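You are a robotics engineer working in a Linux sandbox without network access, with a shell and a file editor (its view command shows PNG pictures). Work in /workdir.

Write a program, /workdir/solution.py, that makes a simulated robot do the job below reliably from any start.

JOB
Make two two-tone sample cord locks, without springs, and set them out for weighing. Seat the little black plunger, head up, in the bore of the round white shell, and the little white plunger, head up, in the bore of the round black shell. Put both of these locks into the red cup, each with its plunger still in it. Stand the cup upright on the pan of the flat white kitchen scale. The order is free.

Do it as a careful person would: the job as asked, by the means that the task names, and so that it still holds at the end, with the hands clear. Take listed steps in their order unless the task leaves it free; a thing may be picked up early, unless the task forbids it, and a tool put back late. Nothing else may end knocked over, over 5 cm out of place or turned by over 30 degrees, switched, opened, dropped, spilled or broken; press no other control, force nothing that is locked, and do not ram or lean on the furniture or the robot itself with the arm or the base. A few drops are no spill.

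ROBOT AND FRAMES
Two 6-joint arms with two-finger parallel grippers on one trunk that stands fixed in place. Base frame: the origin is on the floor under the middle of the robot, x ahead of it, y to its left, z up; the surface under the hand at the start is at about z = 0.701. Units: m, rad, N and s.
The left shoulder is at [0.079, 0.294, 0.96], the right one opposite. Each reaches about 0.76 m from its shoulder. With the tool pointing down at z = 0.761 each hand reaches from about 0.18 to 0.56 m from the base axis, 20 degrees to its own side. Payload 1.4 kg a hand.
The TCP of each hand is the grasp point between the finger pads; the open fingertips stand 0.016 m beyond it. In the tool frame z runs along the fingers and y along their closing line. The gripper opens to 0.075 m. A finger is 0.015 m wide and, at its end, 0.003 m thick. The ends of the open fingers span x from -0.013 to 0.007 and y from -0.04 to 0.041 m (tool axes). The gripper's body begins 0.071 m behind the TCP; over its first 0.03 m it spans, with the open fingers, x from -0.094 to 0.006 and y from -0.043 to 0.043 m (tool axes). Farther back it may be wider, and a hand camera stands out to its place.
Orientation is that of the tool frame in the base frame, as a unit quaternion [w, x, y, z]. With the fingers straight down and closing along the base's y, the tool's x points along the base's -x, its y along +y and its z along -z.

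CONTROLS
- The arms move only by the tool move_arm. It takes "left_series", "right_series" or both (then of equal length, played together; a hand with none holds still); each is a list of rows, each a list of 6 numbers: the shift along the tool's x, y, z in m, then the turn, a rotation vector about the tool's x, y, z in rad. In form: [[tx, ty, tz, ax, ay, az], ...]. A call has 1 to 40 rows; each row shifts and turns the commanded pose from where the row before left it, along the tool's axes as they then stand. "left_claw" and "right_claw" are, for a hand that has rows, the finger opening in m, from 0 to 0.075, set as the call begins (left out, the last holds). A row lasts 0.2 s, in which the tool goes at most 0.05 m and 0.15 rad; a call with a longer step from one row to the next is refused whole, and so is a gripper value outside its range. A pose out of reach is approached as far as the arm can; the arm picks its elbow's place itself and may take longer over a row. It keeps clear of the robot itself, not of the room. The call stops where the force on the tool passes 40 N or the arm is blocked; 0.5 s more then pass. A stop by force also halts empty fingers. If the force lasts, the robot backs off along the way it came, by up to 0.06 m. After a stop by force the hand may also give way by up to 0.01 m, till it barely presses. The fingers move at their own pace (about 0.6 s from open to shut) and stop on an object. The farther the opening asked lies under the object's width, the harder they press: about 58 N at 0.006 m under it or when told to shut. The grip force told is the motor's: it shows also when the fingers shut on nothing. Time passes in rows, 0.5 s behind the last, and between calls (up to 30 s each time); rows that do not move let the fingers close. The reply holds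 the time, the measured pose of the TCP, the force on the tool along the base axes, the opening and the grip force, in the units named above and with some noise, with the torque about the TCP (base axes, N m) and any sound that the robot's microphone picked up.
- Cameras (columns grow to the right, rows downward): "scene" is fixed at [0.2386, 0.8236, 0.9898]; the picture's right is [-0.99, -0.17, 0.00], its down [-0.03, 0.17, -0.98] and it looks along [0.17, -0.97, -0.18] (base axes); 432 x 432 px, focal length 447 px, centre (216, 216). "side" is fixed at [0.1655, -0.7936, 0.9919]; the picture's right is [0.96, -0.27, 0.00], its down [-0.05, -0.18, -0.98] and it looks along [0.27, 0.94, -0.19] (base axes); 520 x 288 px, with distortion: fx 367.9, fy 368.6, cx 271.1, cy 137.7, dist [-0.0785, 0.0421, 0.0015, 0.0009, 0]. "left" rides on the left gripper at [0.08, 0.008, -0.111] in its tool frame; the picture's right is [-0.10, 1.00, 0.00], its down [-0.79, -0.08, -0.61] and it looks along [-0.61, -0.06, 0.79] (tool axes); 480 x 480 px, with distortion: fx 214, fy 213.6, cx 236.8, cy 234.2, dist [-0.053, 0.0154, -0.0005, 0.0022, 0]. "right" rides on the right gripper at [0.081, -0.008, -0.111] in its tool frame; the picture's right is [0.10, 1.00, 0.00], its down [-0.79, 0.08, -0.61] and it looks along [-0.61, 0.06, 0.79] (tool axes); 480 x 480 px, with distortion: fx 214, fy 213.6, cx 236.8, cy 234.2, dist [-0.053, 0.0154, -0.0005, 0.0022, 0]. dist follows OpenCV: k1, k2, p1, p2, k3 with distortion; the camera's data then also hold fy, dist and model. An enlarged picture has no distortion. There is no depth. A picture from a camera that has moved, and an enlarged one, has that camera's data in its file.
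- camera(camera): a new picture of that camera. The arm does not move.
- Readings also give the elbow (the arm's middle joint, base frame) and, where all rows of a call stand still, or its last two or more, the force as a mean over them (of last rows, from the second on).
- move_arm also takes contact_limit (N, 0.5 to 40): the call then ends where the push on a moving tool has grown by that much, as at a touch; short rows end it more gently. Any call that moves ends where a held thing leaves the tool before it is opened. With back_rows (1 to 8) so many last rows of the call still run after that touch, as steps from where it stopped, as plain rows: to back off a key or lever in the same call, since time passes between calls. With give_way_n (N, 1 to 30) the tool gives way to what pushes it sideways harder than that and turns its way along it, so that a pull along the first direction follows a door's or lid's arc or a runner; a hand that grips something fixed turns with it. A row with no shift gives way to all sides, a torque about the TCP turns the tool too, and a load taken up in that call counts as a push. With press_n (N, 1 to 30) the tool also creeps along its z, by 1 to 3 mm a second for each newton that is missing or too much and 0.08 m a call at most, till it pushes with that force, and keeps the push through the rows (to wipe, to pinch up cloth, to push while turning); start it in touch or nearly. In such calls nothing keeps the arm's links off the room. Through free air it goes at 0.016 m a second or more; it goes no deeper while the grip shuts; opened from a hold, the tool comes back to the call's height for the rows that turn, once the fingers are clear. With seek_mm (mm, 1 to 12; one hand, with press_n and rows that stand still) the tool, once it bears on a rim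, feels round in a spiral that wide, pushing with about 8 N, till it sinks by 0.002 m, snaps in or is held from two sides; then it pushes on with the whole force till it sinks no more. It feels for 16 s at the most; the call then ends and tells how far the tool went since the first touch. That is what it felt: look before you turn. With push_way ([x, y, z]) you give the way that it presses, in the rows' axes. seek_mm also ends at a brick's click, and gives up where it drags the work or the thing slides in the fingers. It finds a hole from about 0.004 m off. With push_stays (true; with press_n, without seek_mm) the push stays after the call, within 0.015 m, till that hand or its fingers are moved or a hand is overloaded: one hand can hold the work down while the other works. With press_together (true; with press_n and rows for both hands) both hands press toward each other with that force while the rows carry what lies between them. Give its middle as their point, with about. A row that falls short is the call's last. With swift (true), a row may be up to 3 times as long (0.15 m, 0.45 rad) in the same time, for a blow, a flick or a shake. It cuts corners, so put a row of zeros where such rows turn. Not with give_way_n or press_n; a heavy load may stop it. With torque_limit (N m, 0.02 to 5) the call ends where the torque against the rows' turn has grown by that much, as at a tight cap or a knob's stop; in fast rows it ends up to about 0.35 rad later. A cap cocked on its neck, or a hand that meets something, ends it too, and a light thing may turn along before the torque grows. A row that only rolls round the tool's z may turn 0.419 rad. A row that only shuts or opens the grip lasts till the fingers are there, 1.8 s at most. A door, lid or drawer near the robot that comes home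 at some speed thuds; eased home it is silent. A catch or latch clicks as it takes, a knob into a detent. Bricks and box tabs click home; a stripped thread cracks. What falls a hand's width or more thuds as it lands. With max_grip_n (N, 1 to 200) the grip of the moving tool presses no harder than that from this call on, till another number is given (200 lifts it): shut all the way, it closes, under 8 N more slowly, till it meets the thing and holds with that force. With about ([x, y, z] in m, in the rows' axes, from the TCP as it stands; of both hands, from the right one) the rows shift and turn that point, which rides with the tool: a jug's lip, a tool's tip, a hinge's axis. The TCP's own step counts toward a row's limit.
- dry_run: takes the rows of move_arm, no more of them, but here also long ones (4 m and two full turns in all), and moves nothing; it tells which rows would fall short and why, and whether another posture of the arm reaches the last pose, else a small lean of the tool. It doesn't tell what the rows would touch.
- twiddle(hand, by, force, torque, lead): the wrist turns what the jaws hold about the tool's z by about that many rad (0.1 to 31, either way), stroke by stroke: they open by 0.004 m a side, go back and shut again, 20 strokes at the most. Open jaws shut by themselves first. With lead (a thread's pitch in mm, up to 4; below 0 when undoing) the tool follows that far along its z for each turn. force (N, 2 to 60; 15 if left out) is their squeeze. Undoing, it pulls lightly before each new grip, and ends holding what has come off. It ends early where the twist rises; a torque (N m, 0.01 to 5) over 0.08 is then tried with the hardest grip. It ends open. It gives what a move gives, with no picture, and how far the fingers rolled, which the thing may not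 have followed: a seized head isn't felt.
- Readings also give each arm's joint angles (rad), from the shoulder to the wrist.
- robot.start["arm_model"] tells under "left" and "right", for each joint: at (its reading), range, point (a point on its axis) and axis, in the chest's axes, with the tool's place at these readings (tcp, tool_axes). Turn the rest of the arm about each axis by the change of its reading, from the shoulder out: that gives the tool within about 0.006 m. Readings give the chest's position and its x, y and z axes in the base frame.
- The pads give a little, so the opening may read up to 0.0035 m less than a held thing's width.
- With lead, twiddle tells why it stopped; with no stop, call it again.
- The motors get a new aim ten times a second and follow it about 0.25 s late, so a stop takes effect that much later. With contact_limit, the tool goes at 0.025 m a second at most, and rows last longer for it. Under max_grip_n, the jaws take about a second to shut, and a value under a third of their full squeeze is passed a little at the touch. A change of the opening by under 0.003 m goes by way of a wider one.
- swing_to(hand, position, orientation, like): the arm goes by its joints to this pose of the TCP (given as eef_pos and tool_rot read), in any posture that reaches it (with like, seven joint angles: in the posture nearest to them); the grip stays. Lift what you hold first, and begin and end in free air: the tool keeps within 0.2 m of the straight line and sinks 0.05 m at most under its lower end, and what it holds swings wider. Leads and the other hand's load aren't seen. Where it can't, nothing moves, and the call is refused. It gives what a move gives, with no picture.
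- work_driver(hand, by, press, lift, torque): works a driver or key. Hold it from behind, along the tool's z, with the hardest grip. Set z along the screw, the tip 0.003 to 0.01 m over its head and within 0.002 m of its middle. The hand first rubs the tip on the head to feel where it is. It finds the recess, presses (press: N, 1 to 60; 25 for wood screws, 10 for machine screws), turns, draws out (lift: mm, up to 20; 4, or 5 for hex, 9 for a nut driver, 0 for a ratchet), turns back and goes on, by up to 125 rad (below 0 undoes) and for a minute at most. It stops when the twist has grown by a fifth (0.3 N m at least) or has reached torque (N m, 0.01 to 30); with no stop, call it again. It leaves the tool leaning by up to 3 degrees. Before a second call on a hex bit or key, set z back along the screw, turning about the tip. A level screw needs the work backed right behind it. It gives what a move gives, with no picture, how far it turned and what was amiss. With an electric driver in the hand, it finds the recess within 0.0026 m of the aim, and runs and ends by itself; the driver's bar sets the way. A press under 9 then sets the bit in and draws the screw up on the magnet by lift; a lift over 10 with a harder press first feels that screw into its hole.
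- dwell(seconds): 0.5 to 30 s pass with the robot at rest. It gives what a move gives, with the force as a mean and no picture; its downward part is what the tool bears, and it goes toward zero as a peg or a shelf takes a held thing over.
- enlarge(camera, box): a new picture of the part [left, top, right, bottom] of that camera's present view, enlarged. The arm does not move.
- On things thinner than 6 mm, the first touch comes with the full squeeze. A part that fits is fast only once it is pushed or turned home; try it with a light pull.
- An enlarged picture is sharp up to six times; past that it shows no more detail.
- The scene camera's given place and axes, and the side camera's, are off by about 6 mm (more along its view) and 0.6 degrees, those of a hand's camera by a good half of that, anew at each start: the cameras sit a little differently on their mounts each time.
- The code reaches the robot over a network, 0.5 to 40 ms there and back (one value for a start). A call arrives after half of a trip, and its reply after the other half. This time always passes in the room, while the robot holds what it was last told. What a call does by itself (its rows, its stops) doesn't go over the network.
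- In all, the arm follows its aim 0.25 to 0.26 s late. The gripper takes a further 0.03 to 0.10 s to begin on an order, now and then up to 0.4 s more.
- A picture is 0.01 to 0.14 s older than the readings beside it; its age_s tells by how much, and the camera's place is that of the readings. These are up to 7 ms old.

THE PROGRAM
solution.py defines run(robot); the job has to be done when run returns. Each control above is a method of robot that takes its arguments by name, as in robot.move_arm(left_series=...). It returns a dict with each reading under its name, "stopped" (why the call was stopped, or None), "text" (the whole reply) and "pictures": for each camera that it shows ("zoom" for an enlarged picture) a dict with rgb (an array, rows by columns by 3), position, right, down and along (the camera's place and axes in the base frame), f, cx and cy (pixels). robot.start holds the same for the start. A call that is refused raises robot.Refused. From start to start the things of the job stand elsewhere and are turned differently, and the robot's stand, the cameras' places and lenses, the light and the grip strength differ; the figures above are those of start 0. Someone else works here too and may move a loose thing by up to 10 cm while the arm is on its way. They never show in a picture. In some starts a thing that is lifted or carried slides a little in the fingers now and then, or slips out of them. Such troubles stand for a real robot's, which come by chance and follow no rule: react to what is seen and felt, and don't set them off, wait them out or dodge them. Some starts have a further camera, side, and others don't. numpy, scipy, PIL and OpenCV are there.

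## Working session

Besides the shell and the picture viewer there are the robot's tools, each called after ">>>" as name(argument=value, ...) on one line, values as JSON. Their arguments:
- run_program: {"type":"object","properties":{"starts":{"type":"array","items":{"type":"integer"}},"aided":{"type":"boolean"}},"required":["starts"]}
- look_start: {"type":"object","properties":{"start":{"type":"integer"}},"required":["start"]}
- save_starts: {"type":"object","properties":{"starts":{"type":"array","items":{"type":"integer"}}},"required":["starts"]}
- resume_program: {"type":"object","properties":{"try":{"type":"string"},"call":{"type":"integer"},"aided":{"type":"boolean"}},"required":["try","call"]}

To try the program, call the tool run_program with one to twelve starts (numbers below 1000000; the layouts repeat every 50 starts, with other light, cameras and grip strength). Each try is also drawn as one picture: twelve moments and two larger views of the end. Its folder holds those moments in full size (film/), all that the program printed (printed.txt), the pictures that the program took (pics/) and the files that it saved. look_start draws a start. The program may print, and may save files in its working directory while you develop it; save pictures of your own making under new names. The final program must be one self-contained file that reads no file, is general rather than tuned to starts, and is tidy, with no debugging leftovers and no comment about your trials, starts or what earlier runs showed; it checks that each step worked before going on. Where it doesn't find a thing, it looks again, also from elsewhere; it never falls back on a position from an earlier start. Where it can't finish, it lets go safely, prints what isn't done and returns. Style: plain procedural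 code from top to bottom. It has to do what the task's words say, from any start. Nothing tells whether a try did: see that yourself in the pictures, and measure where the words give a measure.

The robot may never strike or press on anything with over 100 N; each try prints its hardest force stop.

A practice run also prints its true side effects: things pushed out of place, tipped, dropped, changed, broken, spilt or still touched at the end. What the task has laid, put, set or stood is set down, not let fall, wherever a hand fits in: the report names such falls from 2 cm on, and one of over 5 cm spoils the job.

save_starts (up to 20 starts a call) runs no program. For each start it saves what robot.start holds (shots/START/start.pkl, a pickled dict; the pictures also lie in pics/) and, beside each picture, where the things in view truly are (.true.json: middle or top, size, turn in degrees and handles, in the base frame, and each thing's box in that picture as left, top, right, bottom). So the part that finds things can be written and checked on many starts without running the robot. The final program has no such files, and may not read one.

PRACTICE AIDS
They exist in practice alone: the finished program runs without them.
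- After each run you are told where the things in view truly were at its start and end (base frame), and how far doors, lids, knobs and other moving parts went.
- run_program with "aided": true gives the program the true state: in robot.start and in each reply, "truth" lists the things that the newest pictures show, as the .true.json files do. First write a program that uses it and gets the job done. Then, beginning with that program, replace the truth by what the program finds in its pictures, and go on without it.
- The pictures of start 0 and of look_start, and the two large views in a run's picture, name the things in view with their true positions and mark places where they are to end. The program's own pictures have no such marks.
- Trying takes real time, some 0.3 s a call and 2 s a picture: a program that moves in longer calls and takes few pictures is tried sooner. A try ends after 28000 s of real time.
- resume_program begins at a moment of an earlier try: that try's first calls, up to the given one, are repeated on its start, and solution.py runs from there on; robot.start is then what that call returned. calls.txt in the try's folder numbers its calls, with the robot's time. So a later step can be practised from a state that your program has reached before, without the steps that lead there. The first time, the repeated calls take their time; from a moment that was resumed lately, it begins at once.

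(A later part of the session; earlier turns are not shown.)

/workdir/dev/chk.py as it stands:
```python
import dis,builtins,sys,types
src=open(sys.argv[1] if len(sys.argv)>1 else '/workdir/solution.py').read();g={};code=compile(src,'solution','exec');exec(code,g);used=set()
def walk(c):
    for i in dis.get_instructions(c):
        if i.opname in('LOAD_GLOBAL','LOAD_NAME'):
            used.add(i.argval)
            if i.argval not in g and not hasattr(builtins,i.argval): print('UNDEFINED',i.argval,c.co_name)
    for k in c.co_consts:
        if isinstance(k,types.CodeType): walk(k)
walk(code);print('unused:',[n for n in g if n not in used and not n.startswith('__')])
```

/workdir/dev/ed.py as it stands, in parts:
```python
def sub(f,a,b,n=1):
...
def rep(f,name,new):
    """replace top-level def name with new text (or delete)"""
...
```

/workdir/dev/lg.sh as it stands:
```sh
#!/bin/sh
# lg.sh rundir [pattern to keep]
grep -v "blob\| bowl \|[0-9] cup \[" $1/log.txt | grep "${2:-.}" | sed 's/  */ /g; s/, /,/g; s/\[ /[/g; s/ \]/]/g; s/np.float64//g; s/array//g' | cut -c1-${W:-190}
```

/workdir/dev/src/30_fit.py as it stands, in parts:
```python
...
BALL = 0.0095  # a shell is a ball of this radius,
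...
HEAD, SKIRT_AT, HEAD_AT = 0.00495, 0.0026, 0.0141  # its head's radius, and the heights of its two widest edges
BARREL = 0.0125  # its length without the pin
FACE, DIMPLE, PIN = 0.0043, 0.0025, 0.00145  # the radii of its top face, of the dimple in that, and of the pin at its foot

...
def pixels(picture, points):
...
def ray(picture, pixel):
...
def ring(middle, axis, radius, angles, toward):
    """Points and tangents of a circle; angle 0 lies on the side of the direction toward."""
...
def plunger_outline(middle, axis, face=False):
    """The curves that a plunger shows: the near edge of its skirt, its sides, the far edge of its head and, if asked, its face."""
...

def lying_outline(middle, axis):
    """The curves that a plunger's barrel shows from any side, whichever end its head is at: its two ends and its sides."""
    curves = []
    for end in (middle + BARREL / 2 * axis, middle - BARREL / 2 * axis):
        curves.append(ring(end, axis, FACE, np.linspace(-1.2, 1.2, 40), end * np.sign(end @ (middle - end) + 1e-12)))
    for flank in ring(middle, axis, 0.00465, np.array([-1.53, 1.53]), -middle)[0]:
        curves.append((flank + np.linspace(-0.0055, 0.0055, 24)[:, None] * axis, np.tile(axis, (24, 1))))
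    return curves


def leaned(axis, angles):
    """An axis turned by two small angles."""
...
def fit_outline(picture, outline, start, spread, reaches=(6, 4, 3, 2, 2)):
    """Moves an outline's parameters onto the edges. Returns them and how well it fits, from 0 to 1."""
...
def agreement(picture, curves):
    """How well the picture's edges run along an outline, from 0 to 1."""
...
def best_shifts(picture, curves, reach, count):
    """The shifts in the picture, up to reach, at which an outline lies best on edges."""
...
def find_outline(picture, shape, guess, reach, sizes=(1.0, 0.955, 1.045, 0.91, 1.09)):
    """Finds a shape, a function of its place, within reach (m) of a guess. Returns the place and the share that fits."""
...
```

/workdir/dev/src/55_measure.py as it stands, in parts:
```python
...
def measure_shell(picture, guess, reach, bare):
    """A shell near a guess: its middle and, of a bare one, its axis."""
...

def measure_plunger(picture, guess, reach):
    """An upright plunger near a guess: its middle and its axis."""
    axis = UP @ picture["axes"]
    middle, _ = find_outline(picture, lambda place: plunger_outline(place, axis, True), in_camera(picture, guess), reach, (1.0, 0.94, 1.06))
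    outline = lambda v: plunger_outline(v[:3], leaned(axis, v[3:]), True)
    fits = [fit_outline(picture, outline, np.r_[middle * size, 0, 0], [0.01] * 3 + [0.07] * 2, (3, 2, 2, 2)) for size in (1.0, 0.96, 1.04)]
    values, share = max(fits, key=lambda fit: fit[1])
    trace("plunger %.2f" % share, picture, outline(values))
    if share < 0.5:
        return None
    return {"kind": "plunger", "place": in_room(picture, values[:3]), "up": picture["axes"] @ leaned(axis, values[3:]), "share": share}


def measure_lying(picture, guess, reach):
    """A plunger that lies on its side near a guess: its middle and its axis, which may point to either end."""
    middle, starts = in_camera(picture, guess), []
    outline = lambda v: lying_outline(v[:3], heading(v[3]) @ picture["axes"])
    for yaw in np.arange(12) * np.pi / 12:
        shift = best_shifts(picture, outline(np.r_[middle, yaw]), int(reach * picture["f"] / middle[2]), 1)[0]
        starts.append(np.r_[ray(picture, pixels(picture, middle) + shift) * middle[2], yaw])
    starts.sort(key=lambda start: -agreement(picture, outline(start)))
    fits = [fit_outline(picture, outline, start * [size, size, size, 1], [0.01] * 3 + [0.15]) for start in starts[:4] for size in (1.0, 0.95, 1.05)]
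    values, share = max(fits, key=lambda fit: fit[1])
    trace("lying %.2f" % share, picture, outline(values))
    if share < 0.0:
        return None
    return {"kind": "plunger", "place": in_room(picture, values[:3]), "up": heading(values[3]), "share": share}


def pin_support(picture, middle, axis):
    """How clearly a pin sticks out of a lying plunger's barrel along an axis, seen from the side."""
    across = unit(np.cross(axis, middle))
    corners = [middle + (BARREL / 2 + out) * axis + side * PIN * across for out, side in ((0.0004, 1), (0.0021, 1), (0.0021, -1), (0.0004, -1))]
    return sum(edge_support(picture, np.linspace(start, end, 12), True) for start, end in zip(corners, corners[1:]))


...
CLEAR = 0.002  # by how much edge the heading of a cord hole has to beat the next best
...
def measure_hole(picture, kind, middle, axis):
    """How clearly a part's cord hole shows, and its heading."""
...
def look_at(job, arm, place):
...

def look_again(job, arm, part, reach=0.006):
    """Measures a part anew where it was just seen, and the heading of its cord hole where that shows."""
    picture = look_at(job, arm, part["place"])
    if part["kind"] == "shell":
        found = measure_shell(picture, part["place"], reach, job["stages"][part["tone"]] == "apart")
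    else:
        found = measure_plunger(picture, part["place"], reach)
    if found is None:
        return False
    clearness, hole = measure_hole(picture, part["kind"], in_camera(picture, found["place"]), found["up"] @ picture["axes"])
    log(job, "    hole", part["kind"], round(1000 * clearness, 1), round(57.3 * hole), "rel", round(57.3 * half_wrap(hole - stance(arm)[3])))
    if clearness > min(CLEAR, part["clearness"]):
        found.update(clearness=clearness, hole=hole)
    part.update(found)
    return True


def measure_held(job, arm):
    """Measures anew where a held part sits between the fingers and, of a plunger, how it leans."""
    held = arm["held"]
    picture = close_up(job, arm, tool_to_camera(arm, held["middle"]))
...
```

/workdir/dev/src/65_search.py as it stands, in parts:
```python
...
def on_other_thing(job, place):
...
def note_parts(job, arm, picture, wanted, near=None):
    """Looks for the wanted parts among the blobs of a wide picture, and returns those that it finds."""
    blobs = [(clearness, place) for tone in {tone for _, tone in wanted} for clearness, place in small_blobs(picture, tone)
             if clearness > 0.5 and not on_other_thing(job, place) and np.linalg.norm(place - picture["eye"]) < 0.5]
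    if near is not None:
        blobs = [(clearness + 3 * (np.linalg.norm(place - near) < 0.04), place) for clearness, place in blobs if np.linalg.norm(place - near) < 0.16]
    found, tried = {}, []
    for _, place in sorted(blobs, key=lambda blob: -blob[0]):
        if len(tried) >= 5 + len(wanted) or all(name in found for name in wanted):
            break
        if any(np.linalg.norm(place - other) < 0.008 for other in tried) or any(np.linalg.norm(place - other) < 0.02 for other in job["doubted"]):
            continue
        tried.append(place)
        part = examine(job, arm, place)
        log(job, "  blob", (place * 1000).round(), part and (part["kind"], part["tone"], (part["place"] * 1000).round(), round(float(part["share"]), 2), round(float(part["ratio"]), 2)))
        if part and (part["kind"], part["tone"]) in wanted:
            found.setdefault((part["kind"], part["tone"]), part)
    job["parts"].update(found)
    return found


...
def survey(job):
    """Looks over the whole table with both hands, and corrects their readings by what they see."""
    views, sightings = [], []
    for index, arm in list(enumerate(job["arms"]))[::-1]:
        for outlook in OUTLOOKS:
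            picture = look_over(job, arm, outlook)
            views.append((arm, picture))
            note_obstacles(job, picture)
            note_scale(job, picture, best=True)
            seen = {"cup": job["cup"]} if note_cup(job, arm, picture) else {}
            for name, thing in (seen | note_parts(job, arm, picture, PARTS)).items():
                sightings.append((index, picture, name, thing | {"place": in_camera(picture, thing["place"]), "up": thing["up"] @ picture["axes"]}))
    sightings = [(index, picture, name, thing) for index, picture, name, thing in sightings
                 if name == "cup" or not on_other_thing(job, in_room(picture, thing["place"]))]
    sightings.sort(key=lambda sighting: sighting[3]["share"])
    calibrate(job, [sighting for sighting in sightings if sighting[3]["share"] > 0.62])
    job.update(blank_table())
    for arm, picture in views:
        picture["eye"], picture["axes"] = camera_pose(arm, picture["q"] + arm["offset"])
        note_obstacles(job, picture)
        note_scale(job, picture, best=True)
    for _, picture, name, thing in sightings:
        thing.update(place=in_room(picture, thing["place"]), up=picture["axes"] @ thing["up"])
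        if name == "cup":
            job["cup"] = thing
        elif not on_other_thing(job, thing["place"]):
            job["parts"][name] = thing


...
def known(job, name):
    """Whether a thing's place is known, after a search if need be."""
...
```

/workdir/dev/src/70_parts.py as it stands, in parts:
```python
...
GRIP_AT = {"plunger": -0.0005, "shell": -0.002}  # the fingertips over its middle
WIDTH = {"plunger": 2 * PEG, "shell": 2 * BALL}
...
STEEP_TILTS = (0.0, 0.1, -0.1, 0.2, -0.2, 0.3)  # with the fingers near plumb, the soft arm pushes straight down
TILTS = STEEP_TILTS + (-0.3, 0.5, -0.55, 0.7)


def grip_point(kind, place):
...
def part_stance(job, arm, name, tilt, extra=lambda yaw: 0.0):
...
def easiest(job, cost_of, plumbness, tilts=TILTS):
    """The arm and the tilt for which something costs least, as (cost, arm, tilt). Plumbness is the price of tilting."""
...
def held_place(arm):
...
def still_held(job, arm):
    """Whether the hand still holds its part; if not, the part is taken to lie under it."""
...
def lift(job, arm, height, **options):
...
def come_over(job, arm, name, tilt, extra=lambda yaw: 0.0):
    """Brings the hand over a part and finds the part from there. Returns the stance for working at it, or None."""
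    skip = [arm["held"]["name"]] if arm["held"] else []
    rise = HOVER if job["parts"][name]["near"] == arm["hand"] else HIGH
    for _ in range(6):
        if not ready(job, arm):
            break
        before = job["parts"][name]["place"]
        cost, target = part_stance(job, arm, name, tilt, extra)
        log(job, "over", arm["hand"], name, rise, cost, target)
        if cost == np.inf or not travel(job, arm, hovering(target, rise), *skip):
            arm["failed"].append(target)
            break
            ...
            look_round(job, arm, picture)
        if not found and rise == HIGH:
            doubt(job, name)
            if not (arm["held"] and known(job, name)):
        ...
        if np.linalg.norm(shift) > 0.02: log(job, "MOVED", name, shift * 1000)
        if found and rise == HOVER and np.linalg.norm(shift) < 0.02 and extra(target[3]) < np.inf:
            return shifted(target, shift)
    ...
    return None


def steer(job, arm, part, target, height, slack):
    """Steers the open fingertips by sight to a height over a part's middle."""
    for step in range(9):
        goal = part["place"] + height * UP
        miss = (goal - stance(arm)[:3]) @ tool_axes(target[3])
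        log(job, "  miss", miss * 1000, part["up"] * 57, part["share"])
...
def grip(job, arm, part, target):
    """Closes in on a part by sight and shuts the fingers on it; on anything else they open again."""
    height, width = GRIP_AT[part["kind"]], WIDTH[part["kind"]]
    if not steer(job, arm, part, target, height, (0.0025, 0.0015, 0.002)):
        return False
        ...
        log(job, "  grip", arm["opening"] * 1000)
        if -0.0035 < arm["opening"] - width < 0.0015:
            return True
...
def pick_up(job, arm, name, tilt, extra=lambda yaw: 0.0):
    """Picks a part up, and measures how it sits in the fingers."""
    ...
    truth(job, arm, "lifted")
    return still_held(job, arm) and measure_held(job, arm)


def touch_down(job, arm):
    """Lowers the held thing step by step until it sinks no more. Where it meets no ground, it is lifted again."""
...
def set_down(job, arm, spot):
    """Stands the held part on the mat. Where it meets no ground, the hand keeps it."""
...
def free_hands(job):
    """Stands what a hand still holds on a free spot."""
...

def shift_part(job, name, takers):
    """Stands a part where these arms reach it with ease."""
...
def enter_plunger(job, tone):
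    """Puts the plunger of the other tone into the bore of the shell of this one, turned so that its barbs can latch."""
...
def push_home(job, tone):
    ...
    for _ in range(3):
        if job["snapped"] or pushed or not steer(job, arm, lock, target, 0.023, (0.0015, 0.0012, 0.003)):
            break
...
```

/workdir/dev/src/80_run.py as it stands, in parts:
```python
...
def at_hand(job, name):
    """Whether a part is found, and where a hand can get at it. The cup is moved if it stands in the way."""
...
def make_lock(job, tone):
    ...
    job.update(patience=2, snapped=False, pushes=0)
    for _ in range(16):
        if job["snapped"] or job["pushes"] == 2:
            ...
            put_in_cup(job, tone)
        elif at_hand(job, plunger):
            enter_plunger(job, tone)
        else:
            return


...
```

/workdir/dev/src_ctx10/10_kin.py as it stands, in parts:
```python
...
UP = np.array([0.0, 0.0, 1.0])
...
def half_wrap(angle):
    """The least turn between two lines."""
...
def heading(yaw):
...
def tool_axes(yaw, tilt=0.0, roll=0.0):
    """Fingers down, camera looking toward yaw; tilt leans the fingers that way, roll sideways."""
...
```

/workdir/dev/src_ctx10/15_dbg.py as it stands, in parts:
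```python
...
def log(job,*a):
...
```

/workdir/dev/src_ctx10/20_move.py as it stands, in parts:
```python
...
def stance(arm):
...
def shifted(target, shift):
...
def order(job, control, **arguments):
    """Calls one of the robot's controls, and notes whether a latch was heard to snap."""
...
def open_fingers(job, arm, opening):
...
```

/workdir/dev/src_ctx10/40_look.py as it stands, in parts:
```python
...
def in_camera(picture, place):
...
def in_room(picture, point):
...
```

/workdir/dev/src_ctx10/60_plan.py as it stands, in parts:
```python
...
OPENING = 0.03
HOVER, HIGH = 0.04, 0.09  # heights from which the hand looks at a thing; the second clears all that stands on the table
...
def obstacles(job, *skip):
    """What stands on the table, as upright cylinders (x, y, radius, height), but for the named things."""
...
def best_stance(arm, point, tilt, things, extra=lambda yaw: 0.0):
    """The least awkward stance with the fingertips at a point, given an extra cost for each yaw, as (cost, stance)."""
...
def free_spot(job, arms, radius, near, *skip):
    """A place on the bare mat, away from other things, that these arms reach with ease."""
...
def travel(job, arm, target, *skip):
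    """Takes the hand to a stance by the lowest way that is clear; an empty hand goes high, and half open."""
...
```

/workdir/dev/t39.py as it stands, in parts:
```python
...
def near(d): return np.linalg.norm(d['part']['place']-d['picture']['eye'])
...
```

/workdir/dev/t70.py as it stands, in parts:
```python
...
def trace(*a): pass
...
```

View /workdir/view/a.png

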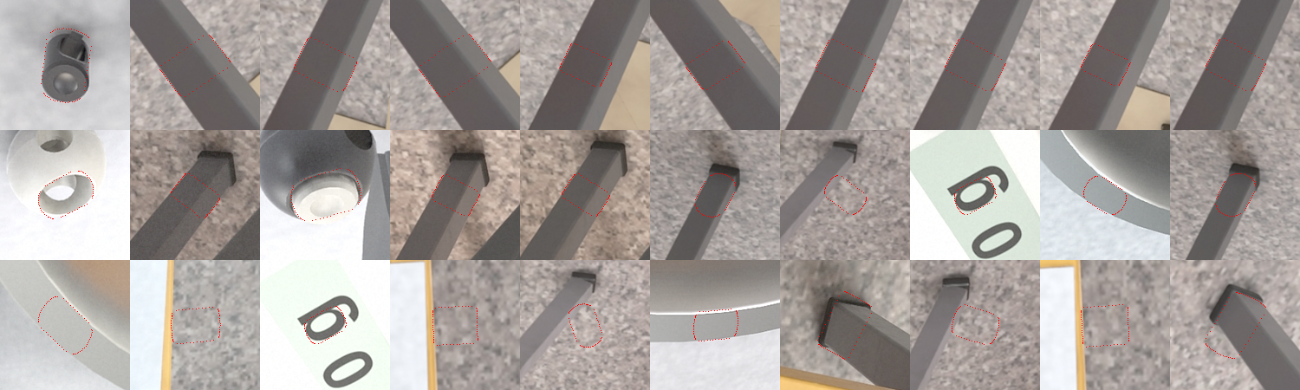

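```bash
cd /workdir; cat > /tmp/e7.py <<'EOF'
exec(open('/workdir/dev/ed.py').read())
rep('30_fit','lying_outline','''
def lying_outline(middle, axis):
    """The curves that a plunger's barrel shows from any side, whichever end its head is at: its two ends and its sides."""
    curves = [ring(end, axis, FACE, np.linspace(-1.2, 1.2, 40), end if end @ (middle - end) > 0 else -end)
              for end in (middle + BARREL / 2 * axis, middle - BARREL / 2 * axis)]
    for flank in ring(middle, axis, WAIST, np.array([-1.53, 1.53]), -middle)[0]:
        curves.append((flank + np.linspace(-0.0055, 0.0055, 24)[:, None] * axis, np.tile(axis, (24, 1))))
    return curves
''')
sub('30_fit','BARREL = 0.0125  # its length without the pin','BARREL, WAIST = 0.0125, 0.00465  # its length without the pin at its foot, and its mean radius')
sub('30_fit','and of the pin at its foot','and of the pin')
s=open('/workdir/dev/src/55_measure.py').read()
a=s.index('def measure_plunger(');b=s.index('def pin_support(')
s=s[:a]+'''def fit_standing(picture, guess, reach):
    """The standing plunger that fits best near a guess: its middle and its axis."""
    axis = UP @ picture["axes"]
    middle, _ = find_outline(picture, lambda place: plunger_outline(place, axis, True), in_camera(picture, guess), reach, (1.0, 0.94, 1.06))
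    outline = lambda v: plunger_outline(v[:3], leaned(axis, v[3:]), True)
    fits = [fit_outline(picture, outline, np.r_[middle * size, 0, 0], [0.01] * 3 + [0.07] * 2, (3, 2, 2, 2)) for size in (1.0, 0.96, 1.04)]
    values, share = max(fits, key=lambda fit: fit[1])
    trace("plunger %.2f" % share, picture, outline(values))
    return {"kind": "plunger", "place": in_room(picture, values[:3]), "up": picture["axes"] @ leaned(axis, values[3:]), "share": share}


def fit_lying(picture, guess, reach):
    """The lying plunger that fits best near a guess: its middle and its axis, which may point to either end."""
    middle, starts = in_camera(picture, guess), []
    outline = lambda v: lying_outline(v[:3], heading(v[3]) @ picture["axes"])
    for yaw in np.arange(12) * np.pi / 12:
        shift = best_shifts(picture, outline(np.r_[middle, yaw]), int(reach * picture["f"] / middle[2]), 1)[0]
        starts.append(np.r_[ray(picture, pixels(picture, middle) + shift) * middle[2], yaw])
    starts.sort(key=lambda start: -agreement(picture, outline(start)))
    fits = [fit_outline(picture, outline, start * [size, size, size, 1], [0.01] * 3 + [0.15]) for start in starts[:4] for size in (1.0, 0.95, 1.05)]
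    values, share = max(fits, key=lambda fit: fit[1])
    trace("lying %.2f" % share, picture, outline(values))
    return {"kind": "plunger", "place": in_room(picture, values[:3]), "up": heading(values[3]), "share": share}


def measure_plunger(picture, guess, reach):
    """A plunger near a guess, standing or lying, or None."""
    standing = fit_standing(picture, guess, reach)
    if standing["share"] < 0.62:
        lying = fit_lying(picture, guess, reach)
        if lying["share"] > 0.58:
            standing = max(standing, fit_standing(picture, lying["place"], 0.003), key=lambda fit: fit["share"])
            if lying["share"] > standing["share"] + 0.2:
                return lying
    return standing if standing["share"] > 0.5 else None


def lies(part):
    return part["up"][2] < 0.5


'''+s[b:]
open('/workdir/dev/src/55_measure.py','w').write(s)
rep('55_measure','look_again','''
def look_again(job, arm, part, reach=0.006):
    """Measures a part anew where it was just seen, and the heading of its cord hole where that shows. Tells whether it is as it was."""
    picture, lay = look_at(job, arm, part["place"]), lies(part)
    if part["kind"] == "shell":
        found = measure_shell(picture, part["place"], reach, job["stages"][part["tone"]] == "apart")
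    else:
        found = measure_plunger(picture, part["place"], reach)
    if found is None:
        return False
    if lies(found):
        found.update(clearness=0.0, up=found["up"] if found["up"] @ part["up"] > 0 else -found["up"])
    else:
        clearness, hole = measure_hole(picture, part["kind"], in_camera(picture, found["place"]), found["up"] @ picture["axes"])
        log(job, "    hole", part["kind"], round(1000 * clearness, 1), round(57.3 * hole), "rel", round(57.3 * half_wrap(hole - stance(arm)[3])))
        if clearness > min(CLEAR, part["clearness"]):
            found.update(clearness=clearness, hole=hole)
    part.update(found)
    return lies(part) == lay
''')
sub('65_search','''    found, tried = {}, []
''','''    found, tried = {}, []
    settled = lambda name: name in found and not lies(found[name])
''')
sub('65_search','all(name in found for name in wanted)','all(settled(name) for name in wanted)')
sub('65_search','''        if part and (part["kind"], part["tone"]) in wanted:
            found.setdefault((part["kind"], part["tone"]), part)
''','''        name = part and (part["kind"], part["tone"])
        if name in wanted and (name not in found or not (settled(name) or lies(part))):
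            found[name] = part
''')
sub('65_search','''                 if name == "cup" or not on_other_thing(job, in_room(picture, thing["place"]))]''',
'''                 if name == "cup" or not on_other_thing(job, in_room(picture, thing["place"]))]''')
sub('65_search','''                sightings.append((index, picture, name, thing | {''','''                if not lies(thing):
                    sightings.append((index, picture, name, thing | {''')
sub('70_parts','''    rise = HOVER if job["parts"][name]["near"] == arm["hand"] else HIGH
''','''    rise, lay = HOVER if job["parts"][name]["near"] == arm["hand"] else HIGH, lies(job["parts"][name])
''')
sub('70_parts','''        if found and rise == HOVER and np''','''        if lies(job["parts"][name]) != lay:
            break
        if found and rise == HOVER and np''')
sub('70_parts','''def steer(job, arm, part, target, height, slack):
    """Steers the open fingertips by sight to a height over a part's middle."""''','''def steer(job, arm, part, target, offset, slack):
    """Steers the open fingertips by sight to an offset from a part's middle."""''')
sub('70_parts','goal = part["place"] + height * UP\n','goal = part["place"] + offset\n')
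sub('70_parts','steer(job, arm, lock, target, 0.023, (','steer(job, arm, lock, target, 0.023 * UP, (')
sub('70_parts','''    height, width = GRIP_AT[part["kind"]], WIDTH[part["kind"]]
''','''    offset, width = GRIP_AT[part["kind"]] * UP, WIDTH[part["kind"]]
    if lies(part):  # the fingers' lowest corners go to just over the mat
        offset = (0.006 * abs(np.sin(target[4])) - 0.003) * UP + 0.004 * np.sin(target[4]) * heading(target[3])
''')
sub('70_parts','steer(job, arm, part, target, height, (','steer(job, arm, part, target, offset, (',0)
sub('70_parts','arm["opening"] - width < 0.0015','arm["opening"] - width < 0.0025')
sub('70_parts','''    return still_held(job, arm) and measure_held(job, arm)


def touch''','''    return still_held(job, arm) and (lies(part) or measure_held(job, arm))


def touch''')
rep('70_parts','shift_part','''
def shift_part(job, name, takers, extra=lambda yaw: 0.0):
    """Sets a part down where these arms reach it with ease."""
    def cost_of(arm, tilt):
        return part_stance(job, arm, name, tilt, extra)[0] + best_stance(arm, grip_point(name[0], spots[arm["hand"]]), tilt, obstacles(job, name))[0]

    spots = {arm["hand"]: free_spot(job, takers + [arm], BALL, job["parts"][name]["place"], name) for arm in job["arms"]}
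    cost, arm, tilt = easiest(job, cost_of, 2)
    log(job, "SHIFT", name, spots[arm["hand"]], cost, arm["hand"], tilt)
    job["patience"] += 2
    if cost < np.inf and pick_up(job, arm, name, tilt, extra):
        set_down(job, arm, spots[arm["hand"]])


def stand_plunger(job, name):
    """Takes a plunger that lies on its side with the hand leaning one way, and stands it up by leaning the other way."""
    ahead = lambda yaw: heading(yaw) @ job["parts"][name]["up"]
    across = lambda yaw: 8 * ahead(yaw) ** 2 if abs(ahead(yaw)) < 0.6 else np.inf
    along = lambda yaw: 0.0 if abs(ahead(yaw)) > 0.99 else np.inf
    cost, arm, tilt = easiest(job, lambda arm, tilt: part_stance(job, arm, name, tilt, across)[0], 2)
    log(job, "STAND", name, job["parts"][name]["place"] * 1000, job["parts"][name]["up"], cost, arm["hand"], tilt)
    if cost == np.inf:
        return shift_part(job, name, job["arms"], along)
    if come_over(job, arm, name, tilt, across) is None:
        return
    part = job["parts"][name]
    picture = look_at(job, arm, part["place"])
    log(job, "  pin", [round(pin_support(picture, in_camera(picture, part["place"]), up @ picture["axes"])) for up in (part["up"], -part["up"])])
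    part["up"] = min(part["up"], -part["up"], key=lambda up: pin_support(picture, in_camera(picture, part["place"]), up @ picture["axes"]))
    head_first = lambda tilt: lambda yaw: along(yaw) if job["parts"][name] is part and ahead(yaw) * tilt < 0 else np.inf
    cost, arm, tilt = easiest(job, lambda arm, tilt: part_stance(job, arm, name, tilt, head_first(tilt))[0], 0, FULL_TILTS)
    log(job, "  lean", part["up"], cost, arm["hand"], tilt)
    if cost > job["patience"] + 4:
        shift_part(job, name, job["arms"], along)
    elif pick_up(job, arm, name, tilt, head_first(tilt)):
        arm["held"]["axis"], part["up"] = UP @ tool_axes(0.0, sum(FULL_TILTS) - tilt), UP
        free_hands(job)
''')
sub('70_parts','''TILTS = STEEP_TILTS + (-0.3, 0.5, -0.55, 0.7)
''','''TILTS = STEEP_TILTS + (-0.3, 0.5, -0.55, 0.7)
FULL_TILTS = (0.88, -0.6)  # as far as the hand can lean with its fingertips at the mat
''')
sub('80_run','''        elif at_hand(job, plunger):
            enter_plunger(job, tone)
        else:
            return
''','''        elif not at_hand(job, plunger):
            return
        elif lies(job["parts"][plunger]):
            stand_plunger(job, plunger)
        else:
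            enter_plunger(job, tone)
''')
sub('80_run','for _ in range(16):','for _ in range(20):')
EOF
python3 /tmp/e7.py; cat > dev/exp_f.py <<'EOF'


def true_of(job,arm,kind,near):
    T=[t for t in order(job,'camera',camera=arm['hand'])['truth'] if t['name']=='cord lock '+kind]
    return min(T,key=lambda t:np.linalg.norm(np.array(t['centre'])[:2]-near[:2]),default=None)


def do_job(job):
    survey(job)
    rng=np.random.default_rng(int(1e4*abs(job['arms'][0]['q'][0])))
    for name in [("plunger","black"),("plunger","white")]:
        job['patience']=2
        if not known(job,name): continue
        cost,arm,tilt=easiest(job,lambda arm,tilt:part_stance(job,arm,name,tilt)[0],12)
        if cost==np.inf or not pick_up(job,arm,name,tilt): continue
        spot=held_place(arm)
        if spot[0]<0.28 or spot[0]>0.45: spot=free_spot(job,[arm],0.03,held_place(arm),name)
        _,target=best_stance(arm,grip_point(name[0],spot),tilt,obstacles(job,name),lambda yaw:3*rng.random())
        travel(job,arm,shifted(target,0.025*UP)+[0,0,0,0,rng.choice([0.6,-0.55]),0],name)
        still_held(job,arm);open_fingers(job,arm,OPENING);lift(job,arm,0.03)
        job['parts'][name]['near']=None
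        log(job,'DROPPED',name)
        for attempt in range(7):
            free_hands(job)
            if not at_hand(job,name): log(job,'GONE');break
            if lies(job['parts'][name]): stand_plunger(job,name);continue
            cost,arm,tilt=easiest(job,lambda arm,tilt:part_stance(job,arm,name,tilt)[0],12)
            if come_over(job,arm,name,tilt) is not None:
                t=true_of(job,arm,name[0],spot);log(job,'STANDS',attempt,t and t['tilt']);break
EOF
dev/mk.sh dev/exp_f.py; python3 dev/chk.py
```

```text
unused: ['time', 'run']
```

>>> run_program(starts=[33,35,46], aided=true)

```text
start 33: the program ran to its end; ended at 216 s after 175 calls; force stops 0; side effects: none; picture: runs/053_start33/film.png
truly, at the start (base frame, m): cord lock plunger middle [0.279, -0.102, 0.709], turned -125.0 degrees; shell bore top [0.373, 0.105, 0.702], turned 20.0 degrees; cord lock plunger middle [0.373, -0.036, 0.709], turned 96.0 degrees; shell bore top [0.25, 0.025, 0.702], turned 92.0 degrees; cord lock shell middle [0.25, 0.025, 0.709], turned 92.0 degrees; red cup for rejects middle [0.46, 0.14, 0.734], turned -90.0 degrees; cord lock shell middle [0.373, 0.105, 0.709], turned 20.0 degrees; kitchen scale pan top [0.658, 0.11, 0.719], turned -90.0 degrees; captive push button middle [0.459, 0.301, 0.724], slid to -0.0 (shut 0.0, open 0.003); cord lock middle [0.458, 0.279, 0.718], turned 20.0 degrees; cord lock middle [0.473, 0.259, 0.718], turned -3.0 degrees; cord lock middle [0.459, 0.301, 0.717], turned -157.0 degrees; cord lock middle [0.463, 0.326, 0.718], turned 151.0 degrees; cord lock middle [0.491, 0.259, 0.718], turned -14.0 degrees; cord lock middle [0.489, 0.298, 0.718], turned 122.0 degrees; cord lock middle [0.482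, 0.324, 0.718], turned 180.0 degrees
truly, at the end (base frame, m): cord lock plunger middle [0.345, 0.027, 0.706], turned -155.0 degrees; shell bore top [0.373, 0.105, 0.702], turned 20.0 degrees; cord lock plunger middle [0.373, -0.035, 0.709], turned 95.0 degrees; shell bore top [0.25, 0.025, 0.702], turned 92.0 degrees; cord lock shell middle [0.25, 0.025, 0.709], turned 92.0 degrees; red cup for rejects middle [0.46, 0.14, 0.734], turned -90.0 degrees; cord lock shell middle [0.373, 0.105, 0.709], turned 20.0 degrees; kitchen scale pan top [0.658, 0.11, 0.719], turned -90.0 degrees; captive push button middle [0.459, 0.301, 0.724], slid to -0.0 (shut 0.0, open 0.003); cord lock middle [0.463, 0.326, 0.718], turned 151.0 degrees; cord lock middle [0.477, 0.348, 0.718], turned -66.0 degrees; cord lock middle [0.459, 0.301, 0.717], turned -157.0 degrees; cord lock middle [0.482, 0.324, 0.718], turned 180.0 degrees; cord lock middle [0.458, 0.279, 0.718], turned 20.0 degrees; cord lock middle [0.489, 0.298, 0.718], turned 122.0 degrees; cord lock middle [0.511, 0.356, 0.718], turned -26.0 degrees
truly, parts that move: captive push button slides from 0 (shut) to 3 (open) mm: -0 at the start, -0 to -0 on the way, -0 at the end; kitchen scale tare button slides from 0 (shut) to 2 (open) mm: -0 at the start, -0 to -0 on the way, -0 at the end
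Not done: the white plunger was not heard to latch in the black shell.
Not done: the lock with the black shell is not seen in the cup.
Not done: the black plunger was not heard to latch in the white shell.
Not done: the lock with the white shell is not seen in the cup.
Not done: the cup is not seen to stand on the scale's pan.

start 35: the program ran to its end; ended at 438 s after 327 calls; force stops 0; side effects: none; picture: runs/053_start35/film.png
truly, at the start (base frame, m): cord lock plunger middle [0.337, -0.123, 0.709], turned 119.0 degrees; shell bore top [0.388, 0.296, 0.702], turned 12.0 degrees; cord lock plunger middle [0.311, -0.082, 0.709], turned 119.0 degrees; shell bore top [0.352, 0.05, 0.702], turned -35.0 degrees; cord lock shell middle [0.352, 0.05, 0.709], turned -35.0 degrees; red cup for rejects middle [0.51, 0.14, 0.734], turned -90.0 degrees; cord lock shell middle [0.388, 0.296, 0.709], turned 12.0 degrees; kitchen scale pan top [0.708, 0.11, 0.719], turned -90.0 degrees; captive push button middle [0.509, 0.3, 0.724], slid to -0.0 (shut 0.0, open 0.003); cord lock middle [0.508, 0.279, 0.718], turned 20.0 degrees; cord lock middle [0.523, 0.259, 0.718], turned -3.0 degrees; cord lock middle [0.509, 0.3, 0.717], turned -157.0 degrees; cord lock middle [0.513, 0.326, 0.718], turned 151.0 degrees; cord lock middle [0.541, 0.259, 0.718], turned -14.0 degrees; cord lock middle [0.539, 0.298, 0.718], turned 122.0 degrees; cord lock middle [0.532, 0.324, 0.718], turned 180.0 degrees
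truly, at the end (base frame, m): cord lock plunger middle [0.319, -0.013, 0.706], turned 140.0 degrees; shell bore top [0.388, 0.296, 0.702], turned 12.0 degrees; cord lock plunger middle [0.309, -0.085, 0.706], turned 157.0 degrees; shell bore top [0.352, 0.05, 0.702], turned -35.0 degrees; cord lock shell middle [0.352, 0.05, 0.709], turned -35.0 degrees; red cup for rejects middle [0.51, 0.14, 0.734], turned -90.0 degrees; cord lock shell middle [0.388, 0.296, 0.709], turned 12.0 degrees; kitchen scale pan top [0.708, 0.11, 0.719], turned -90.0 degrees; captive push button middle [0.509, 0.3, 0.724], slid to -0.0 (shut 0.0, open 0.003); cord lock middle [0.513, 0.326, 0.718], turned 151.0 degrees; cord lock middle [0.527, 0.348, 0.718], turned -66.0 degrees; cord lock middle [0.509, 0.3, 0.717], turned -157.0 degrees; cord lock middle [0.508, 0.279, 0.718], turned 20.0 degrees; cord lock middle [0.532, 0.324, 0.718], turned 180.0 degrees; cord lock middle [0.539, 0.298, 0.718], turned 122.0 degrees; cord lock middle [0.55, 0.333, 0.717], turned 16.0 degrees
truly, parts that move: captive push button slides from 0 (shut) to 3 (open) mm: -0 at the start, -0 to -0 on the way, -0 at the end; kitchen scale tare button slides from 0 (shut) to 2 (open) mm: -0 at the start, -0 to -0 on the way, -0 at the end
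Not done: the white plunger was not heard to latch in the black shell.
Not done: the lock with the black shell is not seen in the cup.
Not done: the black plunger was not heard to latch in the white shell.
Not done: the lock with the white shell is not seen in the cup.
Not done: the cup is not seen to stand on the scale's pan.

start 46: the program ran to its end; ended at 284 s after 187 calls; force stops 0; side effects: none; picture: runs/053_start46/film.png
truly, at the start (base frame, m): cord lock plunger middle [0.43, 0.05, 0.709], turned -69.0 degrees; shell bore top [0.382, 0.129, 0.702], turned -176.0 degrees; cord lock plunger middle [0.388, -0.047, 0.709], turned 150.0 degrees; shell bore top [0.335, 0.088, 0.702], turned -70.0 degrees; cord lock shell middle [0.335, 0.088, 0.709], turned -70.0 degrees; red cup for rejects middle [0.489, 0.147, 0.734], turned 4.0 degrees; cord lock shell middle [0.382, 0.129, 0.709], turned -176.0 degrees; kitchen scale pan top [0.708, 0.11, 0.719], turned -90.0 degrees; cord lock middle [0.508, 0.279, 0.718], turned 20.0 degrees; captive push button middle [0.509, 0.3, 0.724], slid to -0.0 (shut 0.0, open 0.003); cord lock middle [0.523, 0.259, 0.718], turned -3.0 degrees; cord lock middle [0.509, 0.3, 0.717], turned -157.0 degrees; cord lock middle [0.541, 0.259, 0.718], turned -14.0 degrees; cord lock middle [0.513, 0.326, 0.718], turned 151.0 degrees; captive push button middle [0.543, 0.266, 0.716], slid to -0.0 (shut 0.0, open 0.003); cord lock middle [0.539, 0.298, 0.718], turned 122.0 degrees
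truly, at the end (base frame, m): cord lock plunger middle [0.428, 0.052, 0.709], turned -69.0 degrees; shell bore top [0.382, 0.129, 0.702], turned -176.0 degrees; cord lock plunger middle [0.382, -0.053, 0.706], turned 128.0 degrees; shell bore top [0.335, 0.088, 0.702], turned -70.0 degrees; cord lock shell middle [0.335, 0.088, 0.709], turned -70.0 degrees; red cup for rejects middle [0.489, 0.147, 0.734], turned 4.0 degrees; cord lock shell middle [0.382, 0.129, 0.709], turned -176.0 degrees; kitchen scale pan top [0.708, 0.11, 0.719], turned -90.0 degrees; captive push button middle [0.509, 0.3, 0.724], slid to -0.0 (shut 0.0, open 0.003); cord lock middle [0.513, 0.326, 0.718], turned 151.0 degrees; cord lock middle [0.527, 0.348, 0.718], turned -66.0 degrees; cord lock middle [0.509, 0.3, 0.717], turned -157.0 degrees; cord lock middle [0.508, 0.279, 0.718], turned 20.0 degrees; cord lock middle [0.532, 0.324, 0.718], turned 180.0 degrees; captive push button middle [0.55, 0.333, 0.724], slid to -0.0 (shut 0.0, open 0.003); captive push button middle [0.543, 0.303, 0.722], slid to -0.0 (shut 0.0, open 0.003)
truly, parts that move: captive push button slides from 0 (shut) to 3 (open) mm: -0 at the start, -0 to -0 on the way, -0 at the end; kitchen scale tare button slides from 0 (shut) to 2 (open) mm: -0 at the start, -0 to -0 on the way, -0 at the end
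Not done: the white plunger was not heard to latch in the black shell.
Not done: the lock with the black shell is not seen in the cup.
Not done: the black plunger was not heard to latch in the white shell.
Not done: the lock with the white shell is not seen in the cup.
Not done: the cup is not seen to stand on the scale's pan.
```

```bash
cd /workdir; for s in 33 46; do echo == $s; W=130 dev/lg.sh runs/053_start$s | awk '/DROPPED/{f=1} f' | grep -v " hole \| cup \|scale" | sed "s/TRUTH/T/; s/ sh\[[^ ]*//g; s/ re\[[^ ]*//g" | head -75; done
```

```text
== 33
 78.6 #35 DROPPED ('plunger','black')
 94.2 #35 HAND left [0.33 0.2 0.7] [([-1.7,4.5,-2.1]),([-1.7,4.3,-0.3]),([-1.7,4.3,-0.6])]
 94.2 #35 over left ('plunger','black') 0.090 0.004 [0.33 0.03 0.71 -0.78 0. 0.]
 96.9 #40 STAND ('plunger','black') [336.77 19.54 707.] [-0.13 0.99 0.] 0.363 left 0.100
 96.9 #40 over left ('plunger','black') 0.040 0.343 [0.34 0.02 0.71 0.11 0.1 0.]
104.1 #41 pin [12,-33]
104.1 #41 lean [0.14 -0.99 -0.] 2.257 right 0.880
108.9 #41 over right ('plunger','black') 0.090 2.057 [0.34 0.02 0.71 1.6 0.88 0.]
113.8 #43 over right ('plunger','black') 0.040 2.058 [0.33 0.02 0.71 1.61 0.88 0.]
117.2 #44 miss [11.02 2.8 36.38] [6.77 -56.6 -0.] 0.659
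119.0 #45 miss [5.62 1.48 8.88] [4.61 -56.81 -0.] 0.718
122.0 #46 over right ('plunger','black') 0.040 0.022 [0.32 0.02 0.71 0.89 0.1 0.]
126.0 #49 STAND ('plunger','black') [331.6 28.64 703.15] [-0.11 0.99 0.] 0.312 right 0.200
126.0 #49 over right ('plunger','black') 0.040 0.232 [0.33 0.03 0.71 0.13 0.2 0.]
132.9 #50 pin [9,-28]
132.9 #50 lean [0.09 -1. -0.] 2.957 right 0.880
132.9 #50 over right ('plunger','black') 0.040 2.957 [0.33 0.03 0.71 1.77 0.88 0.]
138.4 #51 miss [14.42 1.79 37.34] [5.01 -56.78 -0.] 0.643
140.4 #52 miss [6.15 1.04 8.21] [5.18 -56.76 -0.] 0.691
143.6 #53 over right ('plunger','black') 0.040 0.196 [0.34 0.01 0.71 1.28 0.1 0.]
147.6 #57 MOVED ('plunger','black') [-9.43 20.94 -0.]
147.6 #57 STAND ('plunger','black') [333.34 27.75 703.08] [-0.11 0.99 0.] 0.309 right 0.200
147.6 #57 over right ('plunger','black') 0.040 0.229 [0.33 0.03 0.71 0.13 0.2 0.]
155.4 #58 pin [10,-29]
155.4 #58 lean [0.09 -1. -0.] 3.794 right 0.880
155.4 #58 over right ('plunger','black') 0.040 3.794 [0.33 0.03 0.71 1.63 0.88 0.]
160.5 #59 miss [17.83 2.63 34.73] [6.33 -56.65 -0.] 0.630
162.3 #60 miss [6.46 1.67 9.82] [7.03 -56.57 -0.] 0.727
163.8 #61 miss [2.2 0.06 -0.55] [4.84 -56.79 -0.] 0.767
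166.4 #62 miss [3.14 0.19 -0.88] [6.54 -56.62 -0.] 0.760
167.7 #63 miss [-0.49 -1.69 -1.14] [6.66 -56.61 -0.] 0.758
172.7 #64 over right ('plunger','black') 0.040 0.106 [0.34 0.02 0.71 0.86 0.1 0.]
176.7 #68 over right ('plunger','white') 0.090 0.001 [0.37 -0.04 0.71 0.69 0.1 0.]
182.8 #69 over right ('plunger','white') 0.040 0.005 [0.36 -0.03 0.71 0.72 0.1 0.]
185.7 #70 miss [13.45 0.95 51.18] [-1.62 -1.22 56.96] 0.702
187.4 #71 miss [2.84 0.93 8.74] [-2.49 -2.15 56.9] 0.751
188.9 #72 miss [-0.58 0.32 -0.62] [-3.63 -3.34 56.79] 0.767
191.2 #73 miss [-0.4 0.23 -1.43] [-3.97 -3.46 56.76] 0.754
192.3 #74 miss [-0.03 0.6 -1.89] [-3.98 -3.46 56.76] 0.759
193.6 #75 miss [-2.68 0.12 1.42] [-3.74 -3.32 56.78] 0.774
195.1 #76 miss [5.57 0.61 0.48] [-3.98 -3.51 56.75] 0.771
196.3 #77 miss [-0.69 -0.28 -0.09] [-3.91 -3.45 56.76] 0.767
199.0 #77 grip 9.400
201.7 #77 T lifted pl[345,27,706]/89 pl[373,-35,730]/0
201.7 #78 held [-3.37 -0. 15.09] [-3.21 0.12 15.19 -2.8] 0.887
201.7 #78 NO WAY [0.36 -0.04 0.72 0.7 0.1 0.] [0.36 -0.04 0.73 0.87 -0.45 0.]
205.1 #78 DROPPED ('plunger','white')
205.1 #78 over right ('plunger','white') 0.090 0.135 [0.36 -0.04 0.71 0.42 0. 0.]
207.4 #79 over right ('plunger','white') 0.040 0.156 [0.36 -0.03 0.71 0.57 0. 0.]
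210.4 #80 STANDS 0 0
== 46
 68.3 #34 DROPPED ('plunger','black')
 68.3 #34 over left ('plunger','black') 0.090 0.105 [0.43 0.05 0.71 -0.45 0.2 0.]
 71.2 #36 over left ('plunger','black') 0.040 0.132 [0.43 0.05 0.71 -0.45 0.2 0.]
 74.5 #37 STANDS 0 0
 89.5 #37 HAND right [0.34 -0.11 0.7] [([-2.1,2.2,9.]),([-2.2,2.1,9.4]),([-2.2,2.2,9.2])]
 89.5 #37 over right ('plunger','white') 0.090 0.087 [0.4 -0.05 0.71 0.64 0.1 0.]
 91.7 #38 over right ('plunger','white') 0.040 0.061 [0.39 -0.04 0.71 0.66 0.1 0.]
 94.8 #39 miss [8.61 -0.44 35.89] [-0.93 -1.96 56.96] 0.759
 96.2 #40 miss [2.56 -0.39 9.7] [-1.38 -2.17 56.94] 0.668
 97.4 #41 miss [-1. -0.09 -0.58] [-1.91 -2.44 56.92] 0.663
 99.3 #42 miss [-1.01 -0.07 -2.1] [-1.88 -2.45 56.92] 0.642
100.4 #43 miss [-3.96 0.08 -1.44] [-1.85 -2.53 56.91] 0.674
101.6 #44 miss [2.11 0.16 0.13] [-1.83 -2.62 56.91] 0.675
104.4 #44 grip 8.500
107.1 #44 T lifted pl[428,52,709]/0 pl[390,-45,732]/0
107.1 #45 held [5.2 0. 17.22] [5.17 0.26 17.29 0.86] 0.745
112.4 #45 DROPPED ('plunger','white')
112.4 #45 over right ('plunger','white') 0.090 0.062 [0.39 -0.04 0.71 0.65 0.1 0.]
115.8 #47 STAND ('plunger','white') [384.99 -49.94 710.73] [0.8 0.6 0.] 0.513 left 0.300
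124.0 #47 over left ('plunger','white') 0.090 0.133 [0.38 -0.05 0.71 -0.97 0.3 0.]
128.3 #48 over left ('plunger','white') 0.040 0.223 [0.38 -0.06 0.71 -0.99 0.3 0.]
132.1 #49 pin [-14,-26]
132.1 #49 lean [-0.77 -0.63 -0.] 2.055 right 0.880
137.9 #49 over right ('plunger','white') 0.090 1.855 [0.38 -0.06 0.71 0.63 0.88 0.]
141.5 #51 over right ('plunger','white') 0.040 inf [0.39 -0.05 0.71 -1.14 0.88 0.]
141.5 #51 STAND ('plunger','white') [385.17 -49.68 708.09] [0.77 0.64 0.] 0.512 left 0.300
149.5 #51 over left ('plunger','white') 0.090 0.132 [0.39 -0.05 0.71 -0.82 0.3 0.]
153.7 #52 over left ('plunger','white') 0.040 0.206 [0.38 -0.06 0.71 -0.84 0.3 0.]
157.1 #53 pin [-11,-25]
157.1 #53 lean [-0.78 -0.62 -0.] 2.054 right 0.880
162.7 #53 over right ('plunger','white') 0.090 1.854 [0.38 -0.06 0.71 0.64 0.88 0.]
166.3 #55 over right ('plunger','white') 0.040 inf [0.38 -0.05 0.71 -1.14 0.88 0.]
166.3 #55 STAND ('plunger','white') [384.99 -49.5 708.49] [0.77 0.64 0.] 0.509 left 0.300
173.8 #55 over left ('plunger','white') 0.090 0.129 [0.38 -0.05 0.71 -0.82 0.3 0.]
178.0 #56 over left ('plunger','white') 0.040 0.200 [0.38 -0.06 0.71 -0.84 0.3 0.]
181.4 #57 pin [-17,-25]
181.4 #57 lean [-0.78 -0.63 -0.] 2.053 right 0.880
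187.1 #57 over right ('plunger','white') 0.090 1.853 [0.38 -0.06 0.71 0.64 0.88 0.]
190.7 #58 over right ('plunger','white') 0.040 1.851 [0.38 -0.05 0.71 0.66 0.88 0.]
194.0 #59 miss [0.46 0.42 38.98] [-44.28 -35.89 -0.] 0.762
198.2 #60 STAND ('plunger','white') [384.74 -49.5 707.5] [-0.78 -0.63 -0.] 0.515 left 0.300
203.6 #60 over left ('plunger','white') 0.090 0.135 [0.38 -0.05 0.71 -0.82 0.3 0.]
207.9 #61 over left ('plunger','white') 0.040 0.203 [0.38 -0.06 0.71 -0.84 0.3 0.]
211.2 #62 pin [-27,-19]
211.2 #62 lean [-0.78 -0.63 -0.] 2.889 right 0.880
217.0 #62 over right ('plunger','white') 0.090 2.689 [0.38 -0.06 0.71 0.79 0.88 0.]
220.6 #64 over right ('plunger','white') 0.040 inf [0.39 -0.05 0.71 -1.14 0.88 0.]
220.6 #64 STAND ('plunger','white') [385.64 -48.94 708.42] [0.78 0.63 0.] 0.524 left 0.300
228.7 #64 over left ('plunger','white') 0.090 0.144 [0.39 -0.05 0.71 -0.82 0.3 0.]
233.0 #65 over left ('plunger','white') 0.040 0.200 [0.38 -0.06 0.71 -0.84 0.3 0.]
236.4 #66 pin [-10,-25]
236.4 #66 lean [-0.78 -0.63 -0.] 2.891 right 0.880
241.8 #66 over right ('plunger','white') 0.090 2.691 [0.38 -0.06 0.71 0.79 0.88 0.]
245.5 #68 over right ('plunger','white') 0.040 inf [0.39 -0.05 0.71 -1.14 0.88 0.]
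245.5 #68 STAND ('plunger','white') [385.17 -49.31 708.66] [0.78 0.63 0.] 0.523 left 0.300
253.3 #68 over left ('plunger','white') 0.090 0.143 [0.39 -0.05 0.71 -0.82 0.3 0.]
257.6 #69 over left ('plunger','white') 0.040 0.202 [0.38 -0.06 0.71 -0.84 0.3 0.]
261.8 #70 pin [-7,-25]
261.8 #70 lean [-0.78 -0.62 -0.] 2.890 right 0.880
267.5 #70 over right ('plunger','white') 0.090 2.690 [0.38 -0.06 0.71 0.79 0.88 0.]
271.1 #71 over right ('plunger','white') 0.040 2.700 [0.38 -0.06 0.71 0.8 0.88 0.]
274.7 #72 miss [1.99 1. 39.41] [-43.65 -36.66 -0.] 0.646
```

```bash
cd /workdir; cat dev/tv.py; python3 dev/tv.py 053_start33:43,44,45,46,53,63,64 053_start46:50,51,58,59,60
```

```text
# tv.py run:i ... : whole close-ups with fit and finger mask
import sys,pickle,cv2,numpy as np
ims=[];C={}
for a in sys.argv[1:]:
    r,ii=a.split(':');T=C.setdefault(r,pickle.load(open('runs/'+r+'/trace.pkl','rb')))
    for i in ii.split(','):
        t=T[int(i)];p=t['picture'];im=(255*(p['rgb'][...,::-1]/255.)**0.7).astype(np.uint8).copy()
        m=p['open'].astype(np.uint8);im[(m>0)&(cv2.erode(m,np.ones((3,3),np.uint8))==0)]=(255,0,0)
        for q in t['at'][::2]: cv2.circle(im,tuple(np.round(q).astype(int).tolist()),1,(0,0,255),-1)
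        im=cv2.resize(im,(320,320),interpolation=cv2.INTER_AREA);cv2.putText(im,f"{r[-2:]} {i} {t['kind']}",(3,14),0,0.45,(0,200,0),1);ims.append(im)
cols=min(4,len(ims))
while len(ims)%cols: ims.append(ims[0]*0)
cv2.imwrite('view/a.png',np.vstack([np.hstack(ims[i:i+cols]) for i in range(0,len(ims),cols)]))
```

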